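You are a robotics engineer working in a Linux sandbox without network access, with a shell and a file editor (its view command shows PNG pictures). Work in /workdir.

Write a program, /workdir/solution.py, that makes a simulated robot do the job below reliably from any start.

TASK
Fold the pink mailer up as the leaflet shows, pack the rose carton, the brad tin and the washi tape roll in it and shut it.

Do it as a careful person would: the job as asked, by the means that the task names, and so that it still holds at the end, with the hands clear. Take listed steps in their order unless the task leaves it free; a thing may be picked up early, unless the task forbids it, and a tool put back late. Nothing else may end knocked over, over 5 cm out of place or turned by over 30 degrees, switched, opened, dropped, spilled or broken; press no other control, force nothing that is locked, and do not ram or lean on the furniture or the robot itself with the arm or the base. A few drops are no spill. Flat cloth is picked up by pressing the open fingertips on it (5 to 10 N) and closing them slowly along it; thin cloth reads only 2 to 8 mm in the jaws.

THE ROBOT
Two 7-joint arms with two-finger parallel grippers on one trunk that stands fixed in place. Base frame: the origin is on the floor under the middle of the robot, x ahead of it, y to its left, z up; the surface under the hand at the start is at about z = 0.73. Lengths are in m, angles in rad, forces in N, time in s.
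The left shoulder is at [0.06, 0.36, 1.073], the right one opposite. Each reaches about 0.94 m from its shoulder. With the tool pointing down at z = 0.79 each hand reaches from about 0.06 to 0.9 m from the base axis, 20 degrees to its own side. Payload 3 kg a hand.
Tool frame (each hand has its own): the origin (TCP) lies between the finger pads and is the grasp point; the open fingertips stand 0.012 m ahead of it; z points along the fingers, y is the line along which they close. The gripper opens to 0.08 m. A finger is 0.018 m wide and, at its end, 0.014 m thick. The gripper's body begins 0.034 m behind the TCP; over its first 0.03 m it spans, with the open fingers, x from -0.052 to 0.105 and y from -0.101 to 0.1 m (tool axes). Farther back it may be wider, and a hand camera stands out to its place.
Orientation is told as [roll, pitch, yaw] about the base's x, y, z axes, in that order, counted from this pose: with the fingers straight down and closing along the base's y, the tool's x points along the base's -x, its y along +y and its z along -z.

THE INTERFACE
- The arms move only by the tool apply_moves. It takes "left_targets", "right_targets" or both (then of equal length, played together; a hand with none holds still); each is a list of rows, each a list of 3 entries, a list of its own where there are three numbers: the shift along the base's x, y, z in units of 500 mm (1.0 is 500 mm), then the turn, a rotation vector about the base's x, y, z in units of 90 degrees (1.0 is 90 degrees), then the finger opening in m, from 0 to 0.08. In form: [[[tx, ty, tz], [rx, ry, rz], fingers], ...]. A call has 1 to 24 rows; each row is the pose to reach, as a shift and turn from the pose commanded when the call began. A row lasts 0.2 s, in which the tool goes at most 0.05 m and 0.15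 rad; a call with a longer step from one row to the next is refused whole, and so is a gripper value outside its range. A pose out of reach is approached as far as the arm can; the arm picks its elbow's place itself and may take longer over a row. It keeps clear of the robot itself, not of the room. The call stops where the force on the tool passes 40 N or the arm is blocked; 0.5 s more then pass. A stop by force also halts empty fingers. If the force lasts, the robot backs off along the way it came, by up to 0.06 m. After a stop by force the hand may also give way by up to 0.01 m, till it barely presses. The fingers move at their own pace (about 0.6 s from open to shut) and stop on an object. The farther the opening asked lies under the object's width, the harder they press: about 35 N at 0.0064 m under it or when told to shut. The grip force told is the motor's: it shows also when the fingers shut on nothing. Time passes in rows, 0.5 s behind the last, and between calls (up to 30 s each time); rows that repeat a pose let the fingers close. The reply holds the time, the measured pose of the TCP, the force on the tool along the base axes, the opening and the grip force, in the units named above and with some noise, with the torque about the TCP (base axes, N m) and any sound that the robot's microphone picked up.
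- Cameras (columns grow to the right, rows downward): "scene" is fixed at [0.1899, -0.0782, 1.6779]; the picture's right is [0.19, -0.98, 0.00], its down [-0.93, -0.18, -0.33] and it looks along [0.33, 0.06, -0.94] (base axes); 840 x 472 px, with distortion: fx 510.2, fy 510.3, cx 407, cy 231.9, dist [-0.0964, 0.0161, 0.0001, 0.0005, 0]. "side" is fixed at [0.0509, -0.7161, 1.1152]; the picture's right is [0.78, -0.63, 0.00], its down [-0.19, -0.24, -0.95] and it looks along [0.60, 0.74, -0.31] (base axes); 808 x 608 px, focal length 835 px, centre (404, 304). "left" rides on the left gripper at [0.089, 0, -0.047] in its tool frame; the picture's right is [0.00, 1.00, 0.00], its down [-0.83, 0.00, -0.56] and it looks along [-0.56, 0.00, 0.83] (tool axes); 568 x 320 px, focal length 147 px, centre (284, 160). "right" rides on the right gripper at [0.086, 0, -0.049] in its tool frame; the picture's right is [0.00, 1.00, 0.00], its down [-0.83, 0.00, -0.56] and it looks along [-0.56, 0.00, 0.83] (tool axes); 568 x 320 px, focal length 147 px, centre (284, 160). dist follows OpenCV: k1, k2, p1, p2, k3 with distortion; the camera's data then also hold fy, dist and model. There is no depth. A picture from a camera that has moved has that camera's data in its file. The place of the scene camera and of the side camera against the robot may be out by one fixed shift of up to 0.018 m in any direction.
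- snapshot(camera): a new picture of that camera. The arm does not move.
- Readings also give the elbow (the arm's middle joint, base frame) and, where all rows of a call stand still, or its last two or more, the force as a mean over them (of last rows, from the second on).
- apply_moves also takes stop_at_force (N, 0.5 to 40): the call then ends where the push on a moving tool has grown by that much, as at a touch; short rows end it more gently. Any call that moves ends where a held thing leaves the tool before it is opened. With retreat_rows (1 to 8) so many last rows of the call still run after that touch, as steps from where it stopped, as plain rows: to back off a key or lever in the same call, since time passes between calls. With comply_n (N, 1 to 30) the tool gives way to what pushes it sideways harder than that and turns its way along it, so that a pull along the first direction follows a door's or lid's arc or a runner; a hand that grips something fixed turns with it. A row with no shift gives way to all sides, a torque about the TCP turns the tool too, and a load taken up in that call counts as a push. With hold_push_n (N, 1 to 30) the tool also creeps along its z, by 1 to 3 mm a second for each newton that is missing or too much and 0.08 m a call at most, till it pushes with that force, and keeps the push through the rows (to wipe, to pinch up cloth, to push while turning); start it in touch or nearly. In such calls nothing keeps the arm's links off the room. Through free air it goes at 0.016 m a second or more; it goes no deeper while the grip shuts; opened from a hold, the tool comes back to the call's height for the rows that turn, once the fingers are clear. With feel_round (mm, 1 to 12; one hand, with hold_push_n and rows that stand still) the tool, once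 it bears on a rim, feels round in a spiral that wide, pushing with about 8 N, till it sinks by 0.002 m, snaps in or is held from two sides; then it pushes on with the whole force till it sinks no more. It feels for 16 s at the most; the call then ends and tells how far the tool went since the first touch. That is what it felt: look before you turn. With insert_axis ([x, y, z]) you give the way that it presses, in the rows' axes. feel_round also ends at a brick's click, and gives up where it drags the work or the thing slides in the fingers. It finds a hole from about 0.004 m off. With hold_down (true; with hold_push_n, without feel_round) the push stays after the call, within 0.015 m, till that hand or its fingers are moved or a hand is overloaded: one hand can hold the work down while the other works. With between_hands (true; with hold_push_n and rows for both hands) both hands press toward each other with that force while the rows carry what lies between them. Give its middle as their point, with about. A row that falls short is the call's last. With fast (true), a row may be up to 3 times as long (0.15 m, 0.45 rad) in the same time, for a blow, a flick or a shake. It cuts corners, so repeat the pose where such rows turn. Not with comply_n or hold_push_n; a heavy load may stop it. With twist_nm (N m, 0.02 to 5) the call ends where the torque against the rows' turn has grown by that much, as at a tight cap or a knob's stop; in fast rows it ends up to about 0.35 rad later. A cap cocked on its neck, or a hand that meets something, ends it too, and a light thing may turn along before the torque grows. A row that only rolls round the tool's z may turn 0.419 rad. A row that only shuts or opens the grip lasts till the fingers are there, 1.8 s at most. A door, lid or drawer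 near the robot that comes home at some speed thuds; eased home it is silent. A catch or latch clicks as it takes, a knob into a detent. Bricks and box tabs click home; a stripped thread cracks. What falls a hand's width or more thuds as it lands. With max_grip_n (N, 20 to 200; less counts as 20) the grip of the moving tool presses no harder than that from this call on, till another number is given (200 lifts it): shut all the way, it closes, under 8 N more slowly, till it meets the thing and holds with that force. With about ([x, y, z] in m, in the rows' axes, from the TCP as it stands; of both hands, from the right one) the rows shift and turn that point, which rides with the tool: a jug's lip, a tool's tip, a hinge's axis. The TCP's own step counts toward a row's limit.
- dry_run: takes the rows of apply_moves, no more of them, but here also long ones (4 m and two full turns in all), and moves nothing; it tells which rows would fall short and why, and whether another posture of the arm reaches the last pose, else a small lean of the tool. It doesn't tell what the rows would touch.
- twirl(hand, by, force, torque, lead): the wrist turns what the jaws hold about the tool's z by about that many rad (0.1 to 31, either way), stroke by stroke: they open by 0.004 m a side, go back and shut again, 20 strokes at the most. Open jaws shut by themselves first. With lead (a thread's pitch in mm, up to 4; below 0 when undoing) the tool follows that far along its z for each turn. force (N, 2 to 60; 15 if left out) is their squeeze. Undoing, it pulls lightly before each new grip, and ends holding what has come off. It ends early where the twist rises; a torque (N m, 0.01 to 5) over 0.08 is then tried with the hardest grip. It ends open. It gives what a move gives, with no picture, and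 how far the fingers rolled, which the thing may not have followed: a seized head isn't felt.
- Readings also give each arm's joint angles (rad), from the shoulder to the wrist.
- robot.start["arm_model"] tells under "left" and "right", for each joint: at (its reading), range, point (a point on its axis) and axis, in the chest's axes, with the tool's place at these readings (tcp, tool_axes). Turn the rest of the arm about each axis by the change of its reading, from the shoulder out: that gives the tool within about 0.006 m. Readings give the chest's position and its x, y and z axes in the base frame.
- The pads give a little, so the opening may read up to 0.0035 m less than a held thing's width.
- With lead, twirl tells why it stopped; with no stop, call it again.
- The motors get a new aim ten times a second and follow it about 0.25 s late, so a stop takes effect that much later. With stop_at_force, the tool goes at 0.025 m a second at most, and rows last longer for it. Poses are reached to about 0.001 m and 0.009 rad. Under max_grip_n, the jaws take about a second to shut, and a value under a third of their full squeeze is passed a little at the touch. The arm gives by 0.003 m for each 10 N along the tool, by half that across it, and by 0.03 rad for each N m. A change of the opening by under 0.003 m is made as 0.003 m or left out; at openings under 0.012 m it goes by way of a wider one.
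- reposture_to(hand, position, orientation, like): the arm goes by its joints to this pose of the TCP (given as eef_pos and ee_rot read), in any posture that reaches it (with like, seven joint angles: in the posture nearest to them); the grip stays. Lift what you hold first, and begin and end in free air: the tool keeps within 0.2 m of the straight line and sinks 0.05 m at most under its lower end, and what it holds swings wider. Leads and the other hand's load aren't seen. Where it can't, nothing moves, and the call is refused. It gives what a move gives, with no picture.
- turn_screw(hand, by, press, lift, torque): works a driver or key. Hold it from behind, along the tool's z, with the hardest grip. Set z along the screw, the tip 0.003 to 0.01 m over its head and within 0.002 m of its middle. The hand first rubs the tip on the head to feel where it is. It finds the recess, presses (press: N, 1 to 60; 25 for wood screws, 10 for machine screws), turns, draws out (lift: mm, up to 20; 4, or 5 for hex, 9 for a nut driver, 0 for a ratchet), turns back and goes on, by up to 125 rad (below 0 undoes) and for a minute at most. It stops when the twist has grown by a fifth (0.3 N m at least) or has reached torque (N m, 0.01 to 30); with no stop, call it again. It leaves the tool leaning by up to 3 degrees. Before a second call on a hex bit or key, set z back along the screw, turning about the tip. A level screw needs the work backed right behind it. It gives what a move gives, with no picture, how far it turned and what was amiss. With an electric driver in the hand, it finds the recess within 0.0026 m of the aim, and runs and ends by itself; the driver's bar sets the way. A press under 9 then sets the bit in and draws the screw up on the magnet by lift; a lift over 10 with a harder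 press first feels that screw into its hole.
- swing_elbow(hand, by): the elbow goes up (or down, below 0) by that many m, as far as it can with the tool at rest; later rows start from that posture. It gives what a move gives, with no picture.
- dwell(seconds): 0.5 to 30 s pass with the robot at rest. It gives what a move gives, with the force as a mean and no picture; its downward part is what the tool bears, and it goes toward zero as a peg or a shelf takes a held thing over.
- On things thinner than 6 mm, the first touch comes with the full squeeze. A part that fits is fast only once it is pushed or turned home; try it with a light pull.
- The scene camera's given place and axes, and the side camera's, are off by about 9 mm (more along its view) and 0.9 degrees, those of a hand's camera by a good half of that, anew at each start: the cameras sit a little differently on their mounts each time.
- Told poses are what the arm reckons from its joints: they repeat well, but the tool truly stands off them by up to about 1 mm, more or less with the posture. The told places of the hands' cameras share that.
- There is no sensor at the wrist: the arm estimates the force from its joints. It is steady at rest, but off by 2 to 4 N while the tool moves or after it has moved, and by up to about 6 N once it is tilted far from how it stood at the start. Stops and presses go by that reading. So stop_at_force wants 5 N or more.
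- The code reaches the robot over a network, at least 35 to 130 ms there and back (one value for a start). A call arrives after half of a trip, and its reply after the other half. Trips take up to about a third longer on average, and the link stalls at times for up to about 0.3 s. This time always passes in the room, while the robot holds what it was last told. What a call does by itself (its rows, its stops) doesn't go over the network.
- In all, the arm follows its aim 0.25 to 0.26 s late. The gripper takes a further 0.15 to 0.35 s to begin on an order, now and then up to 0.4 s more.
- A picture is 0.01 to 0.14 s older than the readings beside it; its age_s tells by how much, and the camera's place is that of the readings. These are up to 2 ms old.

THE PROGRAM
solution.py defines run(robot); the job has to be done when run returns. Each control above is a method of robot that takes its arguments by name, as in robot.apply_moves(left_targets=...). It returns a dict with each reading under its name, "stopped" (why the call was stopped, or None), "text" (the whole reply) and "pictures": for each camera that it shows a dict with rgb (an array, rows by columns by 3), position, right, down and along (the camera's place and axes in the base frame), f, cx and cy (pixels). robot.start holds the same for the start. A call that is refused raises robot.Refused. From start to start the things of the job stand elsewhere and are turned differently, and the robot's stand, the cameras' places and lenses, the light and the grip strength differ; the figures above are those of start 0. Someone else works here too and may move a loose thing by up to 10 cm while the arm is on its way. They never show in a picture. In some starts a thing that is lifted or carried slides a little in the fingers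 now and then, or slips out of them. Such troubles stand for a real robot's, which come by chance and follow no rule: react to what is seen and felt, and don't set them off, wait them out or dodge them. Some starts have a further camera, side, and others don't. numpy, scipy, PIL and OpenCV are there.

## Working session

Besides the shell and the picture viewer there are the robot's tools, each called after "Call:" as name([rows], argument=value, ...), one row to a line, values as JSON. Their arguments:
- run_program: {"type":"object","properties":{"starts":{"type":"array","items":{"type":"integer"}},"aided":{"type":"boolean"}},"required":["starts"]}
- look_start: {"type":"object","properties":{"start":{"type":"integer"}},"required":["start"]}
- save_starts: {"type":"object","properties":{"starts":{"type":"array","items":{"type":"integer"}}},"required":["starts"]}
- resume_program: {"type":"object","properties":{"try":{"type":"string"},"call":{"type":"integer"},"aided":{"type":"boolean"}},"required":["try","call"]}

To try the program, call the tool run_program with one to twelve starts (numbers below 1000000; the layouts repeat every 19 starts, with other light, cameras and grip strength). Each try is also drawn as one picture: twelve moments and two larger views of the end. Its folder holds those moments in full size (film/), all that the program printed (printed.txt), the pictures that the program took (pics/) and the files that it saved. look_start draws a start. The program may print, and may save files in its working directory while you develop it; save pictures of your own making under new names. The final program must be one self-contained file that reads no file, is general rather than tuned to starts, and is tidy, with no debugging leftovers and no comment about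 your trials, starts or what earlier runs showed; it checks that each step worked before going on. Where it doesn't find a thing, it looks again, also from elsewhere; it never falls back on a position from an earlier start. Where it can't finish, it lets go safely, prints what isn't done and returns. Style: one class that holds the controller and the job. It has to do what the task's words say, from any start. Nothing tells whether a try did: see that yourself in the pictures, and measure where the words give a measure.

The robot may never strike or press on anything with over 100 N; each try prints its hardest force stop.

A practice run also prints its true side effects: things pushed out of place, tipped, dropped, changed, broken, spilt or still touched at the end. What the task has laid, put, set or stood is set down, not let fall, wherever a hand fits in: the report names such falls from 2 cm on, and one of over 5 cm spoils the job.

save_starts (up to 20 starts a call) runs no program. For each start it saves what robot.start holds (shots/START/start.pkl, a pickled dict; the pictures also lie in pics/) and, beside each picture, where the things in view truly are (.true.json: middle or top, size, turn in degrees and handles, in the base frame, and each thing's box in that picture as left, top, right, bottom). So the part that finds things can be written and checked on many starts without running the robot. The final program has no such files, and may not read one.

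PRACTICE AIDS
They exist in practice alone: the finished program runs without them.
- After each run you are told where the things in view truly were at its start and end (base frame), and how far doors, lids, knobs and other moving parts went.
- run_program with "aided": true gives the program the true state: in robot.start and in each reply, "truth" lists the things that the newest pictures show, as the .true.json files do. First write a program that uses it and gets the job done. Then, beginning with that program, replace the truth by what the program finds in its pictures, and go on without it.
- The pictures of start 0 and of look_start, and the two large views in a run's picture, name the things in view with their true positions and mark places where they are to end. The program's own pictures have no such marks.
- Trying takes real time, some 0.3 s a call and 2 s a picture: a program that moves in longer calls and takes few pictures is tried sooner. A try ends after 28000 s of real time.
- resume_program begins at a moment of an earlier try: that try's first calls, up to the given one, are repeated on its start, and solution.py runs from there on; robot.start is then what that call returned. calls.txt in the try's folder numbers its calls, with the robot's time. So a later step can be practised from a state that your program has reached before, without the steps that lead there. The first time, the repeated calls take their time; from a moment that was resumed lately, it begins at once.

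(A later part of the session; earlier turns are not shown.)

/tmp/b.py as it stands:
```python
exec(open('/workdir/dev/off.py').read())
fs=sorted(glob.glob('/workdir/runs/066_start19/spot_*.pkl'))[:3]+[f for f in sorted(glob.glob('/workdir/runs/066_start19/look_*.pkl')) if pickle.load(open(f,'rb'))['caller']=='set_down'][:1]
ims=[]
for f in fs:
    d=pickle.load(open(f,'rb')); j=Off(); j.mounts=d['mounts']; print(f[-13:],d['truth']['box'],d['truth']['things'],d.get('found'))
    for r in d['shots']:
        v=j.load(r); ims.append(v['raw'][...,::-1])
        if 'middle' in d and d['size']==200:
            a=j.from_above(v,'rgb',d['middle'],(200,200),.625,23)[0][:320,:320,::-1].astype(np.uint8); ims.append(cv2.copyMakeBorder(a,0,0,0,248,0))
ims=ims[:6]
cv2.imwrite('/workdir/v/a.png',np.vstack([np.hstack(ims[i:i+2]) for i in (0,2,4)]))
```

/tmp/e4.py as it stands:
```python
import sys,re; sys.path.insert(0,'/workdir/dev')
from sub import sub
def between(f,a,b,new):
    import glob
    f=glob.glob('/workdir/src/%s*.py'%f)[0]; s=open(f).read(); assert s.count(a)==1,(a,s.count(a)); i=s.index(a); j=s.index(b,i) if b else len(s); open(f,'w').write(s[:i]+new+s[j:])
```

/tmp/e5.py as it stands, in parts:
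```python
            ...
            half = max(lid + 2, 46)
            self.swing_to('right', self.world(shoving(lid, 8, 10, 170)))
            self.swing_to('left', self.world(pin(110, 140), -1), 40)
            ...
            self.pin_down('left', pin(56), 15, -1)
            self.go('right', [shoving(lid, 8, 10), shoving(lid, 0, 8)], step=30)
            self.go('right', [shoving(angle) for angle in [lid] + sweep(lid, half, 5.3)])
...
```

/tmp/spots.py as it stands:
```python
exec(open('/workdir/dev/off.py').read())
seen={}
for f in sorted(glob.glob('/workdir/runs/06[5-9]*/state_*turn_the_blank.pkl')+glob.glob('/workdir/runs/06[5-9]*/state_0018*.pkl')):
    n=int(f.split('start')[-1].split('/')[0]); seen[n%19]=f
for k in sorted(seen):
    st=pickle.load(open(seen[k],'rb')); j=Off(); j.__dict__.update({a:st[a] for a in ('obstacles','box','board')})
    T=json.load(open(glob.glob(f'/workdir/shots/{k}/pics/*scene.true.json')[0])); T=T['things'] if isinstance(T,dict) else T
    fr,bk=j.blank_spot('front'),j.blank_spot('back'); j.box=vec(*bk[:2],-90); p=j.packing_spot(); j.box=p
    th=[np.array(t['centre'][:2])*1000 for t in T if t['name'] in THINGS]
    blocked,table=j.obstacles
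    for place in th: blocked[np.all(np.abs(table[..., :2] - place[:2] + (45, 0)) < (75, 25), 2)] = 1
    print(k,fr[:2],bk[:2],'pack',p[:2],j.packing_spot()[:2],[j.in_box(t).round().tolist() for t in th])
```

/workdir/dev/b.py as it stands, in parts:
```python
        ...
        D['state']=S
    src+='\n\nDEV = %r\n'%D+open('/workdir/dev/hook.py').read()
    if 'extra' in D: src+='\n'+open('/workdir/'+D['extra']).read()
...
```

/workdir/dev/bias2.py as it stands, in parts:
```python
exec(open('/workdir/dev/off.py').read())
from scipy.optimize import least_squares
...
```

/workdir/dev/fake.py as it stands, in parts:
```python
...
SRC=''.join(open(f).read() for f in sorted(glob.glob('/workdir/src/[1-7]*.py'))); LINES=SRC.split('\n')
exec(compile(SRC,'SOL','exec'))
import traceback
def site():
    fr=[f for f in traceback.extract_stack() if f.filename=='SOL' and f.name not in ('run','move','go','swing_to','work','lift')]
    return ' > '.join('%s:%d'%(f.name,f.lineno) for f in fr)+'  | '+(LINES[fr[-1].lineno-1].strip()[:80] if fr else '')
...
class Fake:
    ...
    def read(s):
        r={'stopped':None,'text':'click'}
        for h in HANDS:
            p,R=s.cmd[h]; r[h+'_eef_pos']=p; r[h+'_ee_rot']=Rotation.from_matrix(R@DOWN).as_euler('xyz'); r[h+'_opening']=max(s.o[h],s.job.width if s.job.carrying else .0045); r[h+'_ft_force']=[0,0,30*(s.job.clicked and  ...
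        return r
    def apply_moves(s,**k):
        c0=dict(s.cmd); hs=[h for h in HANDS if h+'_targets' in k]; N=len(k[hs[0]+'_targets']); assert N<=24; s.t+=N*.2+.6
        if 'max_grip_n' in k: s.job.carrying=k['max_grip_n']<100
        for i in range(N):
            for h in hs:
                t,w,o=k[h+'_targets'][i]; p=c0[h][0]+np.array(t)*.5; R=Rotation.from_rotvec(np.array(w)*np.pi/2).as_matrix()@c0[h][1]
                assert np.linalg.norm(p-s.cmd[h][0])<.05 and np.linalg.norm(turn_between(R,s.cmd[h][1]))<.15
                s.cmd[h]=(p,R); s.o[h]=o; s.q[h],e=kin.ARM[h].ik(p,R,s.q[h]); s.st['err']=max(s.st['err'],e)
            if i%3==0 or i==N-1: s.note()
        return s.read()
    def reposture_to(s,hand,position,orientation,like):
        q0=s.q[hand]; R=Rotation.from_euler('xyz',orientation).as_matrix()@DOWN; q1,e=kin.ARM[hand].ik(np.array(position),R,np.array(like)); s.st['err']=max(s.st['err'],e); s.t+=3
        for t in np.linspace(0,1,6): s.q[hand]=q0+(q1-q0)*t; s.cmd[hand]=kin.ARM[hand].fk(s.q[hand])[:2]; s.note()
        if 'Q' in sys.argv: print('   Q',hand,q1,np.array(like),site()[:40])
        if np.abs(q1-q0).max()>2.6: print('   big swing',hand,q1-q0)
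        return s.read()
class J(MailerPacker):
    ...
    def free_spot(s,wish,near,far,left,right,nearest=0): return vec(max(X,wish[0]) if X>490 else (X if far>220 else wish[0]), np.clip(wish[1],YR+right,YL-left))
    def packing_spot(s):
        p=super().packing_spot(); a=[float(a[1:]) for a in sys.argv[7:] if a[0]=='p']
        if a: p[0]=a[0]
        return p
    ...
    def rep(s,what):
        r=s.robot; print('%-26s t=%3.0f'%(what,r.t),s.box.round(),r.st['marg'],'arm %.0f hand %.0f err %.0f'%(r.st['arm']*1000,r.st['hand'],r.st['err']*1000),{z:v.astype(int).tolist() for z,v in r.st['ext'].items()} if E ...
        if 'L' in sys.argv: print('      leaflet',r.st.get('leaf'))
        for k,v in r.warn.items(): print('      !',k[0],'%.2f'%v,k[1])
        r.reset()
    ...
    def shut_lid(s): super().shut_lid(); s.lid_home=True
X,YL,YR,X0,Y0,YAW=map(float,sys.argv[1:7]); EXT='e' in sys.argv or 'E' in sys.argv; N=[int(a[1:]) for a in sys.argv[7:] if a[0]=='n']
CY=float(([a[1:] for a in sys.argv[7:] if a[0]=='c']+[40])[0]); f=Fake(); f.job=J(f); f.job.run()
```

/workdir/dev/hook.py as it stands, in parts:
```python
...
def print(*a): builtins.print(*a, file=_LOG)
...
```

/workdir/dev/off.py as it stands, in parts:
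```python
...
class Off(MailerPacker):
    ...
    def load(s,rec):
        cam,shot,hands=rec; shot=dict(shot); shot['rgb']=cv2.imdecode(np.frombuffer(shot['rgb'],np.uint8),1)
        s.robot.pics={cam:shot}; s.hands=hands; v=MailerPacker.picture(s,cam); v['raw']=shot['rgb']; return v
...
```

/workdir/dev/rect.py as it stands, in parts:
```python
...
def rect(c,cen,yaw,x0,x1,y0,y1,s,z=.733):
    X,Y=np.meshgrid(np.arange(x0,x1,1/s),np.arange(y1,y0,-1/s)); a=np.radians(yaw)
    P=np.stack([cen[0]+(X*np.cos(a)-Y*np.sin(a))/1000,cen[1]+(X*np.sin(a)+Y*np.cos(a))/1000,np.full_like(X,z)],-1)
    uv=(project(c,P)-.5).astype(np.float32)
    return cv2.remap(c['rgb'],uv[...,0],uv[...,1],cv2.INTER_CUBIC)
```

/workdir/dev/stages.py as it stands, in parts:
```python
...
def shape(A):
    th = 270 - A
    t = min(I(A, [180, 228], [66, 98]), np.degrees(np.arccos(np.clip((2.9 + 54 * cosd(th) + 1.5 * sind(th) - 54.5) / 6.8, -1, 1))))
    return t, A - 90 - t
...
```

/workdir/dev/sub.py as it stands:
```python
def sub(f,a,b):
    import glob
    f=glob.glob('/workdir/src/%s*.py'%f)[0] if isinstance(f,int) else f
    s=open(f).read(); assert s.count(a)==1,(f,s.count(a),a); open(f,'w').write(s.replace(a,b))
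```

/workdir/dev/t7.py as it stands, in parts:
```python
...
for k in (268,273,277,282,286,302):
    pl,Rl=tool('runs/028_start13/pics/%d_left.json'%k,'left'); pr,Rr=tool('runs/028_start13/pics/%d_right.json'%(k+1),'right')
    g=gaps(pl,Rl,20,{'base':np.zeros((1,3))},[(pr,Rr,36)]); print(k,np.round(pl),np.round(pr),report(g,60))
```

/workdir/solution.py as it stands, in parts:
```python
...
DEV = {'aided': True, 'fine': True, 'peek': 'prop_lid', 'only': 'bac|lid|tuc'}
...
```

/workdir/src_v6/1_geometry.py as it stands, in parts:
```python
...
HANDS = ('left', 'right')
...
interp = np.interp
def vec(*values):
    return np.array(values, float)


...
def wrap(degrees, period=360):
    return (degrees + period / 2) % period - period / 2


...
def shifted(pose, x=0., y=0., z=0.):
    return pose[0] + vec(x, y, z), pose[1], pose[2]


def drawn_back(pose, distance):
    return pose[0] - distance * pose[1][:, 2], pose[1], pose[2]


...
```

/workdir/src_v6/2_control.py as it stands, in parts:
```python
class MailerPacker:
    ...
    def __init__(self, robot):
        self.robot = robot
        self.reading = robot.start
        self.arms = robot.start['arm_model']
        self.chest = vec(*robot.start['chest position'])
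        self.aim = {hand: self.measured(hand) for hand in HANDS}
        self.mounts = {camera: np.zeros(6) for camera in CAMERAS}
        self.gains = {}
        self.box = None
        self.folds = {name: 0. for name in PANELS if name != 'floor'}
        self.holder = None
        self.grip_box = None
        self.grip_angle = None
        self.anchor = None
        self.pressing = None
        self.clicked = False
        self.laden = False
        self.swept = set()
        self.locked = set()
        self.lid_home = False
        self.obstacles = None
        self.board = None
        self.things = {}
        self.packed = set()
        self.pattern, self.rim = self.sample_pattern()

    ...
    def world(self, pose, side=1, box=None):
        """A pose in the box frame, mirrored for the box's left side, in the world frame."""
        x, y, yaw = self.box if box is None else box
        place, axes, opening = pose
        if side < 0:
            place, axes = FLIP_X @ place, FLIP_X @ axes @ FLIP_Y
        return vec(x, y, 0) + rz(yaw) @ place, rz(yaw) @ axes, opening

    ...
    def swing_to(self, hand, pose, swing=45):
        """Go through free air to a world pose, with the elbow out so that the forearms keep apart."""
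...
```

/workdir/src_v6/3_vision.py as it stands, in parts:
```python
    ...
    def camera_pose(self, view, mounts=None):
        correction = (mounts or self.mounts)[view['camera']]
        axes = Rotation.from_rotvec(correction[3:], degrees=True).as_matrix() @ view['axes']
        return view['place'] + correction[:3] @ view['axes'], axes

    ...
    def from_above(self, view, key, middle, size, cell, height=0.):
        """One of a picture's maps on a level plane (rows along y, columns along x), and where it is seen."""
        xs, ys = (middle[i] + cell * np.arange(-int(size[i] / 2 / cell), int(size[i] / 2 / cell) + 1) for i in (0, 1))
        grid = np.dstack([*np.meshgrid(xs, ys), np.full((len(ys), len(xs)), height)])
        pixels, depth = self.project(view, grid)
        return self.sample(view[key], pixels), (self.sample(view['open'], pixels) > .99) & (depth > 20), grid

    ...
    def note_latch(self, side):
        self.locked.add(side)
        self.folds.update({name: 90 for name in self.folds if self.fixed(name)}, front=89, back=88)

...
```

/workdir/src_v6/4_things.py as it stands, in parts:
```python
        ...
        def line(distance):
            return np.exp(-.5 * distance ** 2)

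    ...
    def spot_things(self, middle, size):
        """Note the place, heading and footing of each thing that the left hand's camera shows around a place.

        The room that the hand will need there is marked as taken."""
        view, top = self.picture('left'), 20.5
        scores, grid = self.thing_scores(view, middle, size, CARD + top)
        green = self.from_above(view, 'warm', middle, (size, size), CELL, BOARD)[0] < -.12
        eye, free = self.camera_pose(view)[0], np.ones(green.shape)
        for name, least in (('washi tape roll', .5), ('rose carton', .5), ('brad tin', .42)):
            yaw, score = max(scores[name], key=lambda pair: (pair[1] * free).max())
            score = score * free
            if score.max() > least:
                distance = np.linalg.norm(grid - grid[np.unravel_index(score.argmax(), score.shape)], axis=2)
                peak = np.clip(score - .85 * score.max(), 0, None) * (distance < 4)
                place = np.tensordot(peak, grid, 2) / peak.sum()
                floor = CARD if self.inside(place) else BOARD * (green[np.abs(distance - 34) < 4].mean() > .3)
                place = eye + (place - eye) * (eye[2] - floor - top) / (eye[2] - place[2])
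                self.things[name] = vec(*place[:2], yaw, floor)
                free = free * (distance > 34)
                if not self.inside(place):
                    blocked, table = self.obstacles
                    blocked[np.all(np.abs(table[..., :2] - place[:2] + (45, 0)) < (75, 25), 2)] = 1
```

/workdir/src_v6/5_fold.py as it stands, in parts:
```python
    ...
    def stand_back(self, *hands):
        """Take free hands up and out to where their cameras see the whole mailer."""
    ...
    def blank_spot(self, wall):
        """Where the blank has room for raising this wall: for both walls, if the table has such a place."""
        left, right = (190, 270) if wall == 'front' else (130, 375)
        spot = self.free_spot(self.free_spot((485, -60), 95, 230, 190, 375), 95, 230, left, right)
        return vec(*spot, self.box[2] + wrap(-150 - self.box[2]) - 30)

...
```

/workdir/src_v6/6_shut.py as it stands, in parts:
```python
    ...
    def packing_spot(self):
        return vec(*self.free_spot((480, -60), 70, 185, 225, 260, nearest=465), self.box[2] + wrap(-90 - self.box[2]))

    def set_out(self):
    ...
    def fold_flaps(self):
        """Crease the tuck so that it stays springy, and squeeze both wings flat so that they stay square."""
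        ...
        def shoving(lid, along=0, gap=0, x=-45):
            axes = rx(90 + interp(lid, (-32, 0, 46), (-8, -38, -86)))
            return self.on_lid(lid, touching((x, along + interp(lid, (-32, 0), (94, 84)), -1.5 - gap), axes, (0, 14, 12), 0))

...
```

```bash
cd /workdir; cat > /tmp/rect2.py <<'E'
exec(open('/workdir/dev/off.py').read())
seen={}
for f in sorted(glob.glob('/workdir/runs/0[67][0-9]*/find_00*.pkl')):
    n=int(f.split('start')[-1].split('/')[0]); seen[n%19]=f
tiles=[]
for k in (5,6,14,17,12,8,11,2,10,13,16,3):
    d=seen[k].rsplit('/',1)[0]; st=pickle.load(open(sorted(glob.glob(d+'/state_00*'))[0],'rb')); j=Off(); j.__dict__.update({a:st[a] for a in ('obstacles','box','board')})
    bk=j.blank_spot('back'); j.box=vec(*bk[:2],-90); p=j.packing_spot()
    f=sorted(glob.glob(d+'/pics/*_right.json'))[0]; shot=json.load(open(f)); rgb=cv2.imread(f[:-4]+'png')
    best=None
    for f in sorted(glob.glob(d+'/pics/*_right.json'))[:4]+sorted(glob.glob(d+'/pics/*_left.json'))[:4]:
        shot=json.load(open(f)); 
        view={'camera':'x','rgb':cv2.imread(f[:-4]+'png').astype(np.float32),'place':(vec(*shot['position'])-vec(0,0,.73))*1000,'axes':np.array([shot['right'],shot['down'],shot['along']],float),'focal':vec(shot['f'],shot['f']),'middle':vec(shot['cx'],shot['cy'])-.5,'lens':None}
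        view['open']=np.ones(view['rgb'].shape[:2],np.float32); j.mounts={'x':np.zeros(6)}
        im,ok,g=j.from_above(view,'rgb',(680,-260),(520,660),2,0)
        if f.endswith('left.json'): best=im; break
    im=np.ascontiguousarray(best.astype(np.uint8).transpose(1,0,2)[::-1,::-1])
    def px(x,y): return int((g[-1,0,1]-y)/2),int((g[0,-1,0]-x)/2)
    for x in range(500,901,100): cv2.line(im,px(x,100),px(x,-700),(255,255,0),1); cv2.putText(im,str(x),px(x+4,70),0,.4,(0,0,255))
    for y in range(-500,1,100): cv2.line(im,px(400,y),px(950,y),(255,255,0),1)
    cv2.rectangle(im,px(p[0]+225,p[1]-130),px(p[0]+150,p[1]-240),(0,0,255),1)
    cv2.putText(im,str(k),(40,20),0,.7,(0,0,255),2); tiles.append(im)
cv2.imwrite('/tmp/rect.png',np.vstack([np.hstack(tiles[i:i+4]) for i in range(0,len(tiles),4)]))
E
python3 /tmp/rect2.py
```

```text
(no output)
```

View /tmp/rect.png

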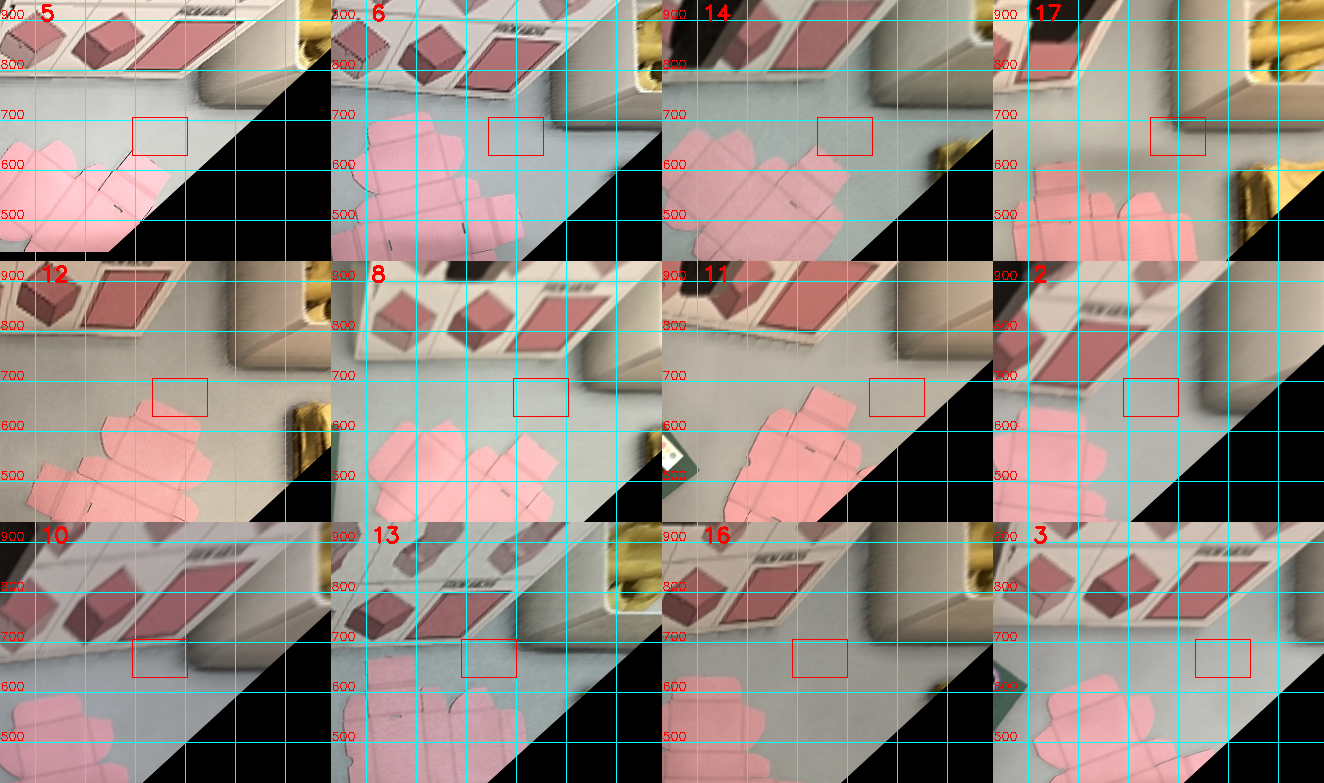

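```bash
cd /workdir; sed -n '/pack the brad tin/,/fold the flaps/p' runs/070_start53/log.txt | cut -c1-210; echo; sed -n '/pack the rose/,/pack the brad/p' runs/070_start50/log.txt | cut -c1-210; echo;  sed -n '/fold the flaps/,$p' runs/070_start40/log.txt | cut -c1-250
```

```text
== #416 t=573 pack the brad tin
  #422 spot 280 roll err[-0.9, -2.3, -0.0, 0.0] tin err[-2.0, 1.1, -0.0, 0.0]
  #426 spot 280 roll err[-0.5, -2.2, -0.0, 0.0] tin err[-1.2, -1.0, -0.0, 0.0]
   #430 STOP stopped in row 8 (left hand): the held thing left the tool; the commanded pose is now the measured one [pack:1325 stow:1300 set_down:1276]
While trying to pack the brad tin: stopped in row 8 (left hand): the held thing left the tool; the commanded pose is now the measured one
   peek trouble #433 [-0.8  1.1  0.2] 0  [ 1. -0. -2.] [-0. -1.  0.] l z57.6 o29.9 g0 r z200.0 o79.9 g0
  #445 t=603 recover 0.3s q=0.71  [ 479. -254.  -90.]  moved [-0.8  1.1  0.2] err [ 1.  -0.7 -0.1] |  | 
== #449 t=607 pack the brad tin
  #454 spot 400 roll err[0.5, -1.4, -0.0, 0.0] tin err[1.1, 0.1, -0.0, 0.0]
  #460 spot 280 carton err[82.8, 281.2, 30.0, 3.5] MISSING ['brad tin']
While trying to pack the brad tin: the brad tin is no longer where it was
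   peek trouble #463 [-1.   0.7  0.1] 0 bac 89.3 lid -46.8 [ 0.  0. -3.] [-1. -0. -0.] l z84.4 o61.9 g0 r z199.9 o79.9 g0
  #475 t=631 recover 0.3s q=0.79  [ 479. -254.  -90.]  moved [-1.   0.7  0.1] err [ 1.  -0.4 -0.2] |  | 
== #479 t=634 pack the brad tin
  #484 spot 400 roll err[0.2, -1.4, -0.0, 0.0] tin err[0.8, -0.1, -0.0, 0.0]
  #490 spot 280 carton err[82.3, 280.6, 30.0, 3.5] MISSING ['brad tin']
While trying to pack the brad tin: the brad tin is no longer where it was
   peek trouble #493 [-1.   0.4  0.2] 0 bac 89.3 lid -46.8 [ 0. -1.  0.] [-1. -2. -0.] l z84.5 o61.9 g0 r z200.3 o79.9 g0
  #505 t=659 recover 0.3s q=0.79  [ 479. -254.  -90.]  moved [-1.   0.4  0.2] err [ 0.8 -0.5 -0.1] |  | 
== #509 t=662 pack the brad tin
  #514 spot 400 roll err[0.1, -1.5, -0.0, 0.0] tin err[0.6, 0.0, -0.0, 0.0]
  #520 spot 280 tin err[-1.8, -1.5, -0.0, 0.0]
  #529 t=684 set_down 0.2s q=0.83  [ 479. -254.  -90.]  moved [-0.8  0.5  0.1] err [ 1.  -0.9 -0.2] |  | 
  #539 spot 200 carton err[-1.0, -0.7, 0.0, 0.5] in[-37.  20.] tin err[0.7, 0.2, -0.0, 0.0] in[23. 28.]
  #542 t=697 pack 0.2s q=0.74  [ 480. -254.  -90.]  moved [-0.   0.9  0.2] err [-0.  -1.  -0.1] |  | 
== #542 t=697 pack the washi tape roll
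  #548 spot 280 roll err[-0.6, -0.7, -0.0, 0.0]
  #557 t=716 set_down 0.2s q=0.81  [ 480. -254.  -90.]  moved [0.  1.  0.1] err [ 0.1 -0.8 -0.1] |  | 
  #567 spot 200 carton err[-0.9, -0.5, 0.0, 0.5] in[-37.  20.] tin err[0.4, 0.1, -0.0, 0.0] in[23. 28.] roll err[0.6, -0.4, -0.0, 0.0] in[  6. -13.]
  #570 t=730 pack 0.2s q=0.75  [ 480. -254.  -90.]  moved [-0.1  0.8  0.1] err [ 0.1 -1.2  0. ] |  | 
== #570 t=730 fold the flaps

== #415 t=591 pack the rose carton
  #420 spot 400 roll err[0.3, -1.0, -0.0, 0.0] carton err[-0.0, -0.6, -1.0, 0.5] tin err[0.1, -0.5, -0.0, 0.0]
  #426 spot 280 tin err[0.8, -0.1, -0.0, 0.0] carton err[-0.6, -0.9, -1.0, 0.5]
  #435 t=612 set_down 0.2s q=0.90  [ 479. -104.  -90.]  moved [-1.1  0.2 -0.1] err [0.9 0.6 0.1] |  | 
   #437 STOP stopped in row 1 (left hand): the held thing left the tool; the commanded pose is now the measured one [pack:1325 stow:1300 set_down:1283 lower:282]
While trying to pack the rose carton: the rose carton did not get down into the box
   peek trouble #440 [-0.9 -0.6 -0.1] 0 bac 89.4 lid -46.4 [2. 2. 1.] [ 2. -1. -1.] l z54.1 o23.2 g0 r z199.5 o79.8 g0
  #452 t=629 recover 0.3s q=0.78  [ 479. -104.  -90.]  moved [-0.9 -0.6 -0.1] err [ 0.9 -0.3  0.2] |  | 
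== #456 t=633 pack the rose carton
  #461 spot 400 roll err[0.5, -1.3, -0.0, 0.0] tin err[0.2, -0.9, -0.0, 0.0]
  #466 spot 400 carton err[-1.5, -0.4, 0.0, 0.5] in[-22.  13.]
  #477 t=656 set_down 0.2s q=0.90  [ 479. -104.  -90.]  moved [-0.9  0.3 -0.2] err [0.9 0.2 0.1] |  | 
  #490 spot 200 carton err[-1.3, -0.6, 0.0, 0.5] in[-37.  20.]
  #493 t=674 pack 0.2s q=0.82  [ 479. -104.  -90.]  moved [-0.9 -0.2 -0.1] err [0.4 0.  0. ] |  | 
== #493 t=674 pack the brad tin

== #482 t=649 fold the flaps
   #500 STOP stopped in row 17 (right hand): the force on the tool passed its limit at 40 N (the readings are from after the stop); the commanded pose is now the m [flatten_wing:1380]
While trying to fold the flaps: stopped in row 17 (right hand): the force on the tool passed its limit at 40 N (the readings are from after the stop); the commanded pose is now the measured one
   peek trouble #503 [ 0.4 -0.9  1.1] 0 lid -36.3 tuc 38.3 [-1. -2.  0.] [ 1. -2.  3.] l z106.2 o2.8 g31 r z105.4 o45.9 g0
  #515 t=708 recover 0.3s q=0.69  [481. -59. -89.]  moved [1.4 2.1 1.1] err [ 2.1 -0.8  0.1] |  | Rwin 34-34
== #519 t=712 fold the flaps
  #545 t=771 fold_flaps 0.3s q=0.70  [482. -58. -89.]  moved [-1.1  1.8 -0.1] err [ 1.6 -1.6 -0.4] | Lwin 92 Rwin 104 | Lwin 92-5
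== #545 t=771 shut the lid
  #552 t=782 tuck_in 1.3s q=0.61  [482. -58. -89.]  moved [-1.6  1.6  0.4] err [ 1.9 -1.9  0. ] |  | tuc 38-5
  #585 t=831 shut_lid 0.3s q=0.74  [489. -57. -88.]  moved [5.1 2.9 1. ] err [ 2.5 -1.8 -0.1] |  | Ltop 95-5 Linn 84+6
The mailer is folded, packed and shut.
```

```bash
cd /workdir; cat dev/hook.py | cut -c1-260
```

```text
# ====================================================================== DEV HOOK (not in the final program)
import pickle, time, base64, traceback, zlib
np.set_printoptions(precision=1, suppress=True, linewidth=220)
TN = {'front': 'front wall', 'back': 'back wall', 'lid': 'lid', 'tuck': 'tuck flap'}
for _h in HANDS:
    TN.update({f'{_h} front ear': f'{_h} front ear', f'{_h} back ear': f'{_h} back ear', f'{_h} wing': f'{_h} lid wing',
               f'{_h} outer': f'{_h} outer wall', f'{_h} top': f'{_h} wall top', f'{_h} inner': f'{_h} inner wall'})
import builtins
_LOG = open('log.txt', 'w', buffering=1)
def print(*a): builtins.print(*a, file=_LOG)
def short(n): return ''.join(w[0].upper() for w in n.split()[:-1]) + n.split()[-1][:3]
def pack_shot(shot):
    d = dict(shot); d['rgb'] = cv2.imencode('.png', shot['rgb'])[1].tobytes(); return d
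class Proxy:
    def __init__(s, r): s.r, s.n, s.start, s.Refused, s.T, s.t, s.peak = r, 0, r.start, r.Refused, {}, 0, 0
    def __getattr__(s, name):
        def call(**k):
            s.n += 1
            rep = getattr(s.r, name)(**k)
            if name == 'snapshot':
                s.shot = rep['pictures'][k['camera']]; t = rep.get('truth') or []
                if isinstance(t, dict): t = [x for v in t.values() for x in (v.get('things', []) if isinstance(v, dict) else v if isinstance(v, list) else [])]
                s.T.update({x['name']: x for x in t})
            else:
                s.t = rep.get('clock', s.t)
                where = ' '.join('%s:%d' % (f.name, f.lineno) for f in traceback.extract_stack()[-6:-1] if f.name not in ('move', 'go', 'work', 'run', 'call', 'lift'))
                if rep['stopped']: print('   #%d STOP %s [%s]' % (s.n, rep['stopped'][:150], where))
                if 'heard' in rep['text']: print('   #%d %s' % (s.n, rep['text'][rep['text'].index('heard'):][:50].split('\n')[0]))
                f = [np.linalg.norm(rep[h + '_ft_force']) for h in HANDS]
                if DEV.get('heights') and min(rep[h + '_eef_pos'][2] for h in HANDS) < .747: print('   #%d z' % s.n, [round(rep[h + '_eef_pos'][2] * 1000 - 742, 1) for h in HANDS], [np.round(rep[h + '_ft_force']).tolist() for h in HANDS])
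                if DEV.get('trace') and any(t in where for t in DEV['trace'].split(',')): print('   #%d' % s.n, where.split()[-1], ' '.join('%s z%.1f o%.1f g%.0f %s' % (h[0], rep[h + '_eef_pos'][2] * 1000 - 730, rep[h + '_opening'] * 1000, rep[h + '_grasp_forc
                for h in HANDS:
                    q = np.array(rep[h + '_joint angles']); lim = np.array(s.start['arm_model'][h]['range']) if 'arm_model' in s.start else None
                    m = np.minimum(q - lim[:, 0], lim[:, 1] - q) if lim is not None else [9]
                    if min(m) < .12: print('   #%d LIMIT %s j%d %.2f [%s]' % (s.n, h, np.argmin(m) + 1, min(m), where))
                if max(f) > 26 or 'hold_push_n' in k: print('   #%d force %s [%s]' % (s.n, np.round(f), where))
            return rep
        return call
class Dev(MailerPacker):
    def __init__(s, robot):
        p = Proxy(robot)
        if DEV.get('state'):
            eye = (robot.start.get('pictures') or {}).get('scene'); extra = 0
            if eye is None: eye = robot.snapshot(camera='scene')['pictures']['scene']; extra = 1
            st = pickle.loads(zlib.decompress(base64.b64decode(min(DEV['state'], key=lambda k: np.linalg.norm(np.subtract(k[0], eye['position'])))[1]))); p.n = st.pop('call') + extra; s.skip = st.pop('what')
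            if st['obstacles'] is not None:
                b, c, _ = st['obstacles']; st['obstacles'] = b, c + np.dstack([*np.meshgrid(5. * np.arange(b.shape[1]), 5. * np.arange(b.shape[0])), np.zeros(b.shape)])
            s.__dict__.update(st); s.robot = p; s.pattern, s.rim = s.sample_pattern()
        else: super().__init__(p); s.skip = None
        s.shots = []
    def picture(s, camera):
        v = super().picture(camera); s.shots.append((camera, pack_shot(s.robot.shot), v['hands'])); v['shot'] = s.shots[-1]; return v
    def truth(s, extra=('scene',)):
        if not DEV.get('aided'): return None
        for c in extra: s.robot.snapshot(camera=c)
        T = s.robot.T; b = T.get('pink mailer')
        box = None if b is None else vec(b['centre'][0] * 1000, b['centre'][1] * 1000, s.box[2] + wrap(b['yaw'] - s.box[2]) if s.box is not None else b['yaw'])
        return dict(box=box, tilt=b and b['tilt'], folds={k: T['pink mailer ' + n]['now'] for k, n in TN.items() if 'pink mailer ' + n in T},
                    things={n: vec(T[n]['centre'][0] * 1000, T[n]['centre'][1] * 1000, T[n]['yaw'], T[n]['centre'][2] * 1000 - 730, T[n]['tilt']) for n in THINGS if n in T})
    def dump(s, kind, **d): pickle.dump(dict(d, mounts=s.mounts, call=s.robot.n), open('%s_%04d.pkl' % (kind, s.robot.n), 'wb'))
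    def peek(s, tag, *cams):
        s.robot.T = {}; t = s.truth(cams or ('scene', 'left', 'right'))
        if t: print('   peek', tag, '#%d' % s.robot.n, t['box'] - s.box, t['tilt'], ' '.join('%s %.*f' % (short(k), 1 if DEV.get('fine') else 0, v) for k, v in t['folds'].items() if abs(v) > 2 and re.search(DEV.get('only', ''), short(k))), s.force('left').roun
                    *(['%s z%.1f o%.1f g%.0f' % (h[0], s.measured(h)[0][2], s.measured(h)[2], s.reading[h + '_grasp_force']) for h in HANDS] if DEV.get('fine') else []))
    def look(s, *loose, **k):
        s.robot.T = {}; s.shots = []; before = s.box.copy(), dict(s.folds); err = None; t0 = time.process_time()
        try: super().look(*loose, **k)
        except RuntimeError as e: err = e
        dt = time.process_time() - t0; t = s.truth(()); caller = traceback.extract_stack()[-2].name
        s.dump('look', shots=s.shots, before=before, after=(s.box.copy(), dict(s.folds)), loose=loose, kw=k, truth=t, caller=caller, locked=set(s.locked))
        line = '  #%d t=%.0f %s %.1fs q=%.2f %s' % (s.robot.n, s.robot.t, caller, dt, s.quality, 'FAILED' if err else '')
        if t and t['box'] is not None:
            d = s.box - t['box']; bad = {n: s.folds[n] - v for n, v in t['folds'].items() if abs(s.folds[n] - v) > 4}
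            print(line, t['box'], 'tilt %d' % t['tilt'] if t['tilt'] else '', 'moved', t['box'] - before[0], 'err', d, '|', ' '.join('%s %.0f' % (short(n), t['folds'][n]) for n in (loose if len(loose) < 9 else t['folds']) if n in t['folds']), '|', ' '.join('%s
            if DEV.get('override') and (err or np.abs(d).max() > 3 or any(abs(e) > 7 for e in bad.values())):
                print('     OVERRIDE'); err = None; s.folds.update(t['folds'])
                if np.abs(d).max() > 2: s.box = t['box']
        else: print(line, s.box, 'moved', s.box - before[0], ' '.join('%s %.0f' % (short(n), s.folds[n]) for n in loose))
        if err: raise err
    def go(s, *a, **k):
        super().go(*a, **k); f = traceback.extract_stack()[-2]
        if f.name in DEV.get('peek', '').split(','): s.peek('%s:%d' % (f.name, f.lineno))
    def fit_model(s, *a, **k): s.quality = super().fit_model(*a, **k); return s.quality
    def find_blank(s):
        if s.skip: return
        s.quality = 0; t0 = time.process_time()
        try: super().find_blank()
        finally:
            t = s.truth(); s.dump('find', shots=s.shots, box=s.box, truth=t)
            print('found', s.box, 'q=%.2f' % s.quality, '%.0fs' % (time.process_time() - t0), t and t['box'], {k: v.round(1).tolist() for k, v in s.mounts.items()}, s.board)
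    def spot_things(s, middle, size):
        old = dict(s.things); s.shots = []; super().spot_things(middle, size); s.robot.T = {}; t = s.truth(('left', 'scene'))
        f = {n: v for n, v in s.things.items() if old.get(n) is not v}
        s.dump('spot', shots=s.shots, middle=middle, size=size, found=f, truth=t, box=s.box)
        near = {n: v for n, v in (t['things'] if t else {}).items() if np.abs(v[:2] - middle[:2]).max() < size / 2 - 20}
        def err(n, v):
            e = v - t['things'][n][:4] + vec(0, 0, 0, THINGS[n][2] / 2); e[2] = wrap(e[2], 180) * ('carton' in n); return e.round(1).tolist()
        print('  #%d spot %d' % (s.robot.n, size), ' '.join('%s %s%s' % (n.split()[-1], 'err%s' % err(n, v) if t and n in t['things'] else v.round().tolist(), ' in%s' % s.in_box(v).round() if s.inside(v) else '') for n, v in f.items()), *(['MISSING', [n for n 
    def next_step(s):
        step = super().next_step()
        if not step: return
        what = step[0]; st = {k: v for k, v in s.__dict__.items() if k not in ('robot', 'pattern', 'rim', 'shots', 'skip')}
        st['reading'] = {k: v for k, v in st['reading'].items() if k not in ('pictures', 'truth')}
        pickle.dump(dict(st, call=s.robot.n, what=what), open('state_%04d_%s.pkl' % (s.robot.n, what.replace(' ', '_')), 'wb'))
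        if DEV.get('until') == what: raise SystemExit
        print('== #%d t=%.0f %s' % (s.robot.n, s.robot.t, what)); return step
    def recover(s):
        s.peek('trouble')
        if DEV.get('norecover'): raise SystemExit
        super().recover()
def run(robot):
    try: Dev(robot).run()
    except SystemExit: print('dev end')
    except Exception: print(traceback.format_exc())
    builtins.print(open('log.txt').read().split('\n')[-2][:150])
```

```bash
cd /workdir; cat > /tmp/path.py <<'E'
import sys
s=open('/workdir/dev/fake.py').read()
h=s[:s.index("X,YL,YR,X0")]
sw,x,y=map(float,sys.argv[1:4])
h=h.replace("exec(compile(SRC","SRC=SRC.replace('self.world(drawn_back(grip, 70), side), 25)','self.world(drawn_back(grip, 70), side), %s)'); exec(compile(SRC"%sw)
h=h.replace("            if i%3==0 or","            if 'flatten' in site() and 'right' in hs and i%2==0: print(site()[:36],i,s.q['right'],s.cmd['right'][1][:,2],(s.cmd['right'][0]*1000).round())\n            if i%3==0 or")
exec(h); EXT=0; N=[]
f=Fake(); j=f.job=J(f); j.box=vec(x,y,-90); j.note_latch(1); j.note_latch(-1); j.folds['lid']=-46
j.stand_back('left','right'); j.fold_flaps()
E
python3 /tmp/path.py 25 480 -60 | cut -c17-
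```

```text
> flatten_wing:1378  0 [-0.59  0.74  0.72  2.08  0.74  0.94 -1.69] [-0.25  0.85 -0.47] [ 565. -163.  836.]
> flatten_wing:1378  2 [-0.6   0.66  0.75  2.18  0.84  0.79 -1.66] [-0.15  0.83 -0.54] [ 561. -162.  839.]
> flatten_wing:1378  4 [-0.59  0.59  0.78  2.25  0.95  0.65 -1.63] [-0.06  0.79 -0.61] [ 558. -161.  841.]
> flatten_wing:1378  6 [-0.57  0.53  0.82  2.31  1.05  0.51 -1.6 ] [ 0.03  0.74 -0.67] [ 554. -159.  844.]
> flatten_wing:1378  8 [-0.54  0.49  0.85  2.35  1.16  0.36 -1.56] [ 0.12  0.67 -0.73] [ 551. -157.  846.]
> flatten_wing:1378  10 [-0.49  0.47  0.88  2.37  1.25  0.21 -1.5 ] [ 0.19  0.59 -0.78] [ 548. -154.  848.]
> flatten_wing:1378  12 [-0.42  0.46  0.88  2.38  1.32  0.05 -1.43] [ 0.26  0.5  -0.83] [ 546. -150.  850.]
> flatten_wing:1378  14 [-0.31  0.45  0.84  2.37  1.34 -0.09 -1.3 ] [ 0.31  0.39 -0.87] [ 544. -146.  851.]
> flatten_wing:1378  16 [ 0.03  0.37  0.55  2.39  1.25 -0.13 -1.01] [ 0.35  0.28 -0.89] [ 543. -142.  852.]
> flatten_wing:1378  0 [ 0.32  0.34  0.27  2.41  1.14 -0.11 -0.79] [ 0.37  0.22 -0.9 ] [ 542. -140.  852.]
> flatten_wing:1378  2 [-0.3   0.44  0.83  2.37  1.35 -0.07 -1.32] [ 0.31  0.4  -0.86] [ 544. -147.  851.]
> flatten_wing:1378  4 [-0.46  0.46  0.87  2.37  1.29  0.16 -1.49] [ 0.22  0.56 -0.8 ] [ 547. -152.  849.]
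> flatten_wing:1378  6 [-0.54  0.49  0.83  2.34  1.15  0.39 -1.57] [ 0.1   0.69 -0.72] [ 552. -157.  846.]
> flatten_wing:1378  8 [-0.54  0.49  0.83  2.34  1.15  0.39 -1.57] [ 0.1   0.69 -0.72] [ 552. -157.  846.]
> flatten_wing:1378  10 [-0.57  0.43  0.84  2.37  1.14  0.44 -1.55] [ 0.1   0.69 -0.72] [ 550. -169.  859.]
> flatten_wing:1378  12 [-0.65  0.45  0.82  2.35  1.08  0.6  -1.63] [ 0.05  0.76 -0.65] [ 552. -186.  863.]
> flatten_wing:1378  14 [-0.69  0.62  0.76  2.22  0.92  0.82 -1.74] [-0.08  0.86 -0.5 ] [ 560. -195.  847.]
> flatten_wing:1378  16 [-0.69  0.82  0.7   2.04  0.76  1.07 -1.81] [-0.23  0.91 -0.33] [ 568. -204.  830.]
> flatten_wing:1384  0 [-0.69  0.82  0.71  2.04  0.77  1.06 -1.81] [-0.23  0.91 -0.33] [ 568. -198.  830.]
> flatten_wing:1384  2 [-0.67  0.82  0.72  2.04  0.78  1.03 -1.81] [-0.23  0.91 -0.33] [ 568. -185.  830.]
> flatten_wing:1384  4 [-0.67  0.82  0.73  2.06  0.79  1.02 -1.81] [-0.23  0.91 -0.33] [ 565. -179.  832.]
> flatten_wing:1384  6 [-0.67  0.8   0.74  2.08  0.81  1.01 -1.81] [-0.23  0.91 -0.33] [ 560. -172.  836.]
> flatten_wing:1384  8 [-0.66  0.8   0.75  2.09  0.82  1.   -1.81] [-0.23  0.91 -0.33] [ 558. -164.  837.]
> flatten_wing:1384  10 [-0.65  0.8   0.76  2.09  0.83  0.98 -1.81] [-0.23  0.91 -0.33] [ 557. -154.  838.]
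> flatten_wing:1384  12 [-0.64  0.81  0.77  2.09  0.84  0.96 -1.81] [-0.23  0.91 -0.33] [ 557. -145.  838.]
> flatten_wing:1386  0 [-0.63  0.81  0.77  2.09  0.84  0.96 -1.81] [-0.23  0.91 -0.33] [ 557. -141.  838.]
> flatten_wing:1386  2 [-0.62  0.82  0.78  2.09  0.85  0.94 -1.81] [-0.23  0.91 -0.33] [ 557. -132.  838.]
> flatten_wing:1386  4 [-0.61  0.82  0.78  2.08  0.86  0.93 -1.81] [-0.23  0.91 -0.33] [ 557. -124.  838.]
> flatten_wing:1386  6 [-0.59  0.84  0.78  2.07  0.86  0.92 -1.8 ] [-0.23  0.91 -0.33] [ 560. -116.  836.]
> flatten_wing:1386  8 [-0.58  0.85  0.78  2.06  0.86  0.92 -1.8 ] [-0.23  0.91 -0.33] [ 563. -116.  834.]
> flatten_wing:1386  10 [-0.58  0.85  0.78  2.06  0.86  0.92 -1.8 ] [-0.23  0.91 -0.33] [ 563. -116.  834.]
```

```bash
cd /workdir; cat /tmp/e4.py > /tmp/e5.py; cat >> /tmp/e5.py <<'E'
sub(6,"""        return vec(*self.free_spot((480, -60), 70, 185, 225, 260, nearest=465), self.box[2] + wrap(-90 - self.box[2]))
""","""        \"\"\"As near as the table's edge and the elbows allow, since the hands will reach far behind the lid.\"\"\"
        y = self.free_spot((450, -60), 70, 185, 225, 260)[1]
        x = interp(y, (-250, -130), (470, 435))
        return vec(*self.free_spot((x, y), 70, 185, 225, 260, nearest=x), self.box[2] + wrap(-90 - self.box[2]))
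""")
sub(6,"self.world(drawn_back(grip, 70), side), 25)","self.world(drawn_back(grip, 70), side), 55)")
sub(6,"""self.swing_to('right', self.world(shoving(lid, 8, 10, 170)))""","""self.swing_to('right', self.world(shifted(shoving(lid, 8, 10, 120), z=60)))""")
sub(6,"""[shoving(lid, 8, 10), shoving(lid, 0, 8)], step=30)""","""[shoving(lid, 8, 10, 105), shoving(lid, 8, 10), shoving(lid, 0, 8)], step=30)""")
sub(4 if 'def spot_things' in open('/workdir/src/4_things.py').read() else 3,"""        eye, free = self.camera_pose(view)[0], np.ones(green.shape)
        for name, least in (('washi tape roll', .5), ('rose carton', .5), ('brad tin', .42)):
            yaw, score = max(scores[name], key=lambda pair: (pair[1] * free).max())
            score = score * free
""","""        eye, free = self.camera_pose(view)[0], np.ones(green.shape)
        boxed = np.linalg.norm(grid[..., :2] - self.box[:2], axis=2) < 80
        for name, least in (('washi tape roll', .5), ('rose carton', .5), ('brad tin', .42)):
            allowed = free * boxed if name in self.packed else free
            yaw, score = max(scores[name], key=lambda pair: (pair[1] * allowed).max())
            score = score * allowed
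""")
E
python3 /tmp/e5.py; python3 - <<'E'
s=open('/workdir/dev/hook.py').read()
s=s.replace("                for h in HANDS:\n                    q =","                if DEV.get('joints') and any(t in where for t in DEV['joints'].split(',')): print('   #%d' % s.n, where.split()[-1], *[np.round(rep[h + '_joint angles'], 1) for h in HANDS])\n                for h in HANDS:\n                    q =")
open('/workdir/dev/hook.py','w').write(s)
E
for a in "180 -450 p435" "50 -600 p450" "-20 -650 p470"; do set -- $a; python3 dev/fake.py 480 $1 $2 480 -60 -120 $3 L E | sed -n '/^fold the flaps/,$p' | grep -v '^      ! hand' | cut -c1-170; done; python3 /tmp/spots.py | sed 's/.*pack//' | cut -c1-130
```

```text
fold the flaps             t=618 [435. -60. -90.] (0.3, 'left', 6) arm 86 hand 57 err 0 {130: [60, 245, 399, 399], 100: [35, 223, 291, 291]}
      leaflet (173, 'fold_flaps:1398 > take_wing:1365  | self.swing_to(SIDES[side], self.world(drawn_back(grip, 70), side), 55)')
shut the lid               t=664 [435. -60. -90.] (0.32, 'right', 4) arm 63 hand 2 err 0 {130: [174, 274, 408, 135], 100: [163, 246, 383, 111]}
      leaflet (204, "shut_lid:1448 > tuck_in:1435  | self.go('right', [shoving(lid, 8, 10, 105), shoving(lid, 8, 10), shoving(lid, 0,")
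The mailer is folded, packed and shut.
fold the flaps             t=623 [ 450. -175.  -90.] (0.32, 'right', 4) arm 86 hand 57 err 0 {130: [60, 245, 399, 399], 100: [35, 223, 291, 291]}
      leaflet (173, 'fold_flaps:1398 > take_wing:1365  | self.swing_to(SIDES[side], self.world(drawn_back(grip, 70), side), 55)')
shut the lid               t=669 [ 450. -175.  -90.] (0.34, 'right', 4) arm 63 hand 2 err 0 {130: [174, 274, 408, 135], 100: [163, 246, 383, 112]}
      leaflet (204, "shut_lid:1448 > tuck_in:1435  | self.go('right', [shoving(lid, 8, 10, 105), shoving(lid, 8, 10), shoving(lid, 0,")
The mailer is folded, packed and shut.
fold the flaps             t=623 [ 470. -245.  -90.] (0.34, 'right', 4) arm 79 hand 57 err 0 {130: [60, 245, 399, 399], 100: [35, 223, 291, 291]}
      leaflet (173, 'fold_flaps:1398 > take_wing:1365  | self.swing_to(SIDES[side], self.world(drawn_back(grip, 70), side), 55)')
   big swing left [ 0.14  0.14 -0.29  0.05  2.65 -0.14  0.38]
   big swing left [-0.03 -0.01  0.21 -0.14 -2.63  0.12 -0.48]
shut the lid               t=668 [ 470. -245.  -90.] (0.37, 'right', 4) arm 63 hand 2 err 0 {130: [174, 274, 408, 134], 100: [163, 246, 383, 111]}
      leaflet (204, "shut_lid:1448 > tuck_in:1435  | self.go('right', [shoving(lid, 8, 10, 105), shoving(lid, 8, 10), shoving(lid, 0,")
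The mailer is folded, packed and shut.
 [ 460. -215.] [ 460. -215.] [[-464.0, 91.0], [-377.0, 116.0], [-290.0, 140.0]]
 [495. -90.] [ 495. -100.] [[-357.0, 116.0], [-299.0, 185.0], [-241.0, 253.0]]
 [435. -60.] [435. -60.] [[-314.0, 132.0], [-331.0, 44.0], [-348.0, -45.0]]
 [ 460. -205.] [ 460. -205.] [[-409.0, 3.0], [-356.0, 76.0], [-302.0, 148.0]]
 [ 495. -240.] [ 495. -240.] [[-281.0, 172.0], [-369.0, 192.0], [-457.0, 211.0]]
 [435. -65.] [435. -65.] [[-295.0, 184.0], [-296.0, 94.0], [-296.0, 4.0]]
 [ 435. -115.] [ 435. -115.] [[-299.0, 0.0], [-346.0, 76.0], [-394.0, 153.0]]
 [445. -95.] [ 445. -115.] [[-359.0, 131.0], [-296.0, 195.0], [-232.0, 259.0]]
 [ 450. -165.] [ 450. -165.] [[-306.0, -61.0], [-299.0, 29.0], [-292.0, 118.0]]
 [ 470. -250.] [ 470. -250.] [[-274.0, 73.0], [-364.0, 74.0], [-454.0, 74.0]]
 [435. -65.] [435. -65.] [[-456.0, 41.0], [-366.0, 37.0], [-276.0, 33.0]]
 [ 460. -215.] [ 460. -215.] [[-298.0, 78.0], [-369.0, 23.0], [-441.0, -32.0]]
 [435. -60.] [435. -60.] [[-465.0, 54.0], [-377.0, 36.0], [-289.0, 19.0]]
 [ 435. -110.] [ 435. -110.] [[-295.0, 17.0], [-373.0, 62.0], [-451.0, 107.0]]
 [ 470. -245.] [ 470. -245.] [[-290.0, 192.0], [-366.0, 145.0], [-443.0, 97.0]]
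 [435. -60.] [435. -60.] [[-353.0, 150.0], [-362.0, 60.0], [-371.0, -29.0]]
 [ 435. -105.] [ 435. -105.] [[-274.0, 37.0], [-363.0, 51.0], [-452.0, 66.0]]
 [ 450. -185.] [ 450. -185.] [[-379.0, 19.0], [-341.0, 101.0], [-303.0, 182.0]]
```

```bash
cd /workdir; python3 dev/b.py aided fine joints=flatten_wing,crease_tuck
```

```text
(no output)
```

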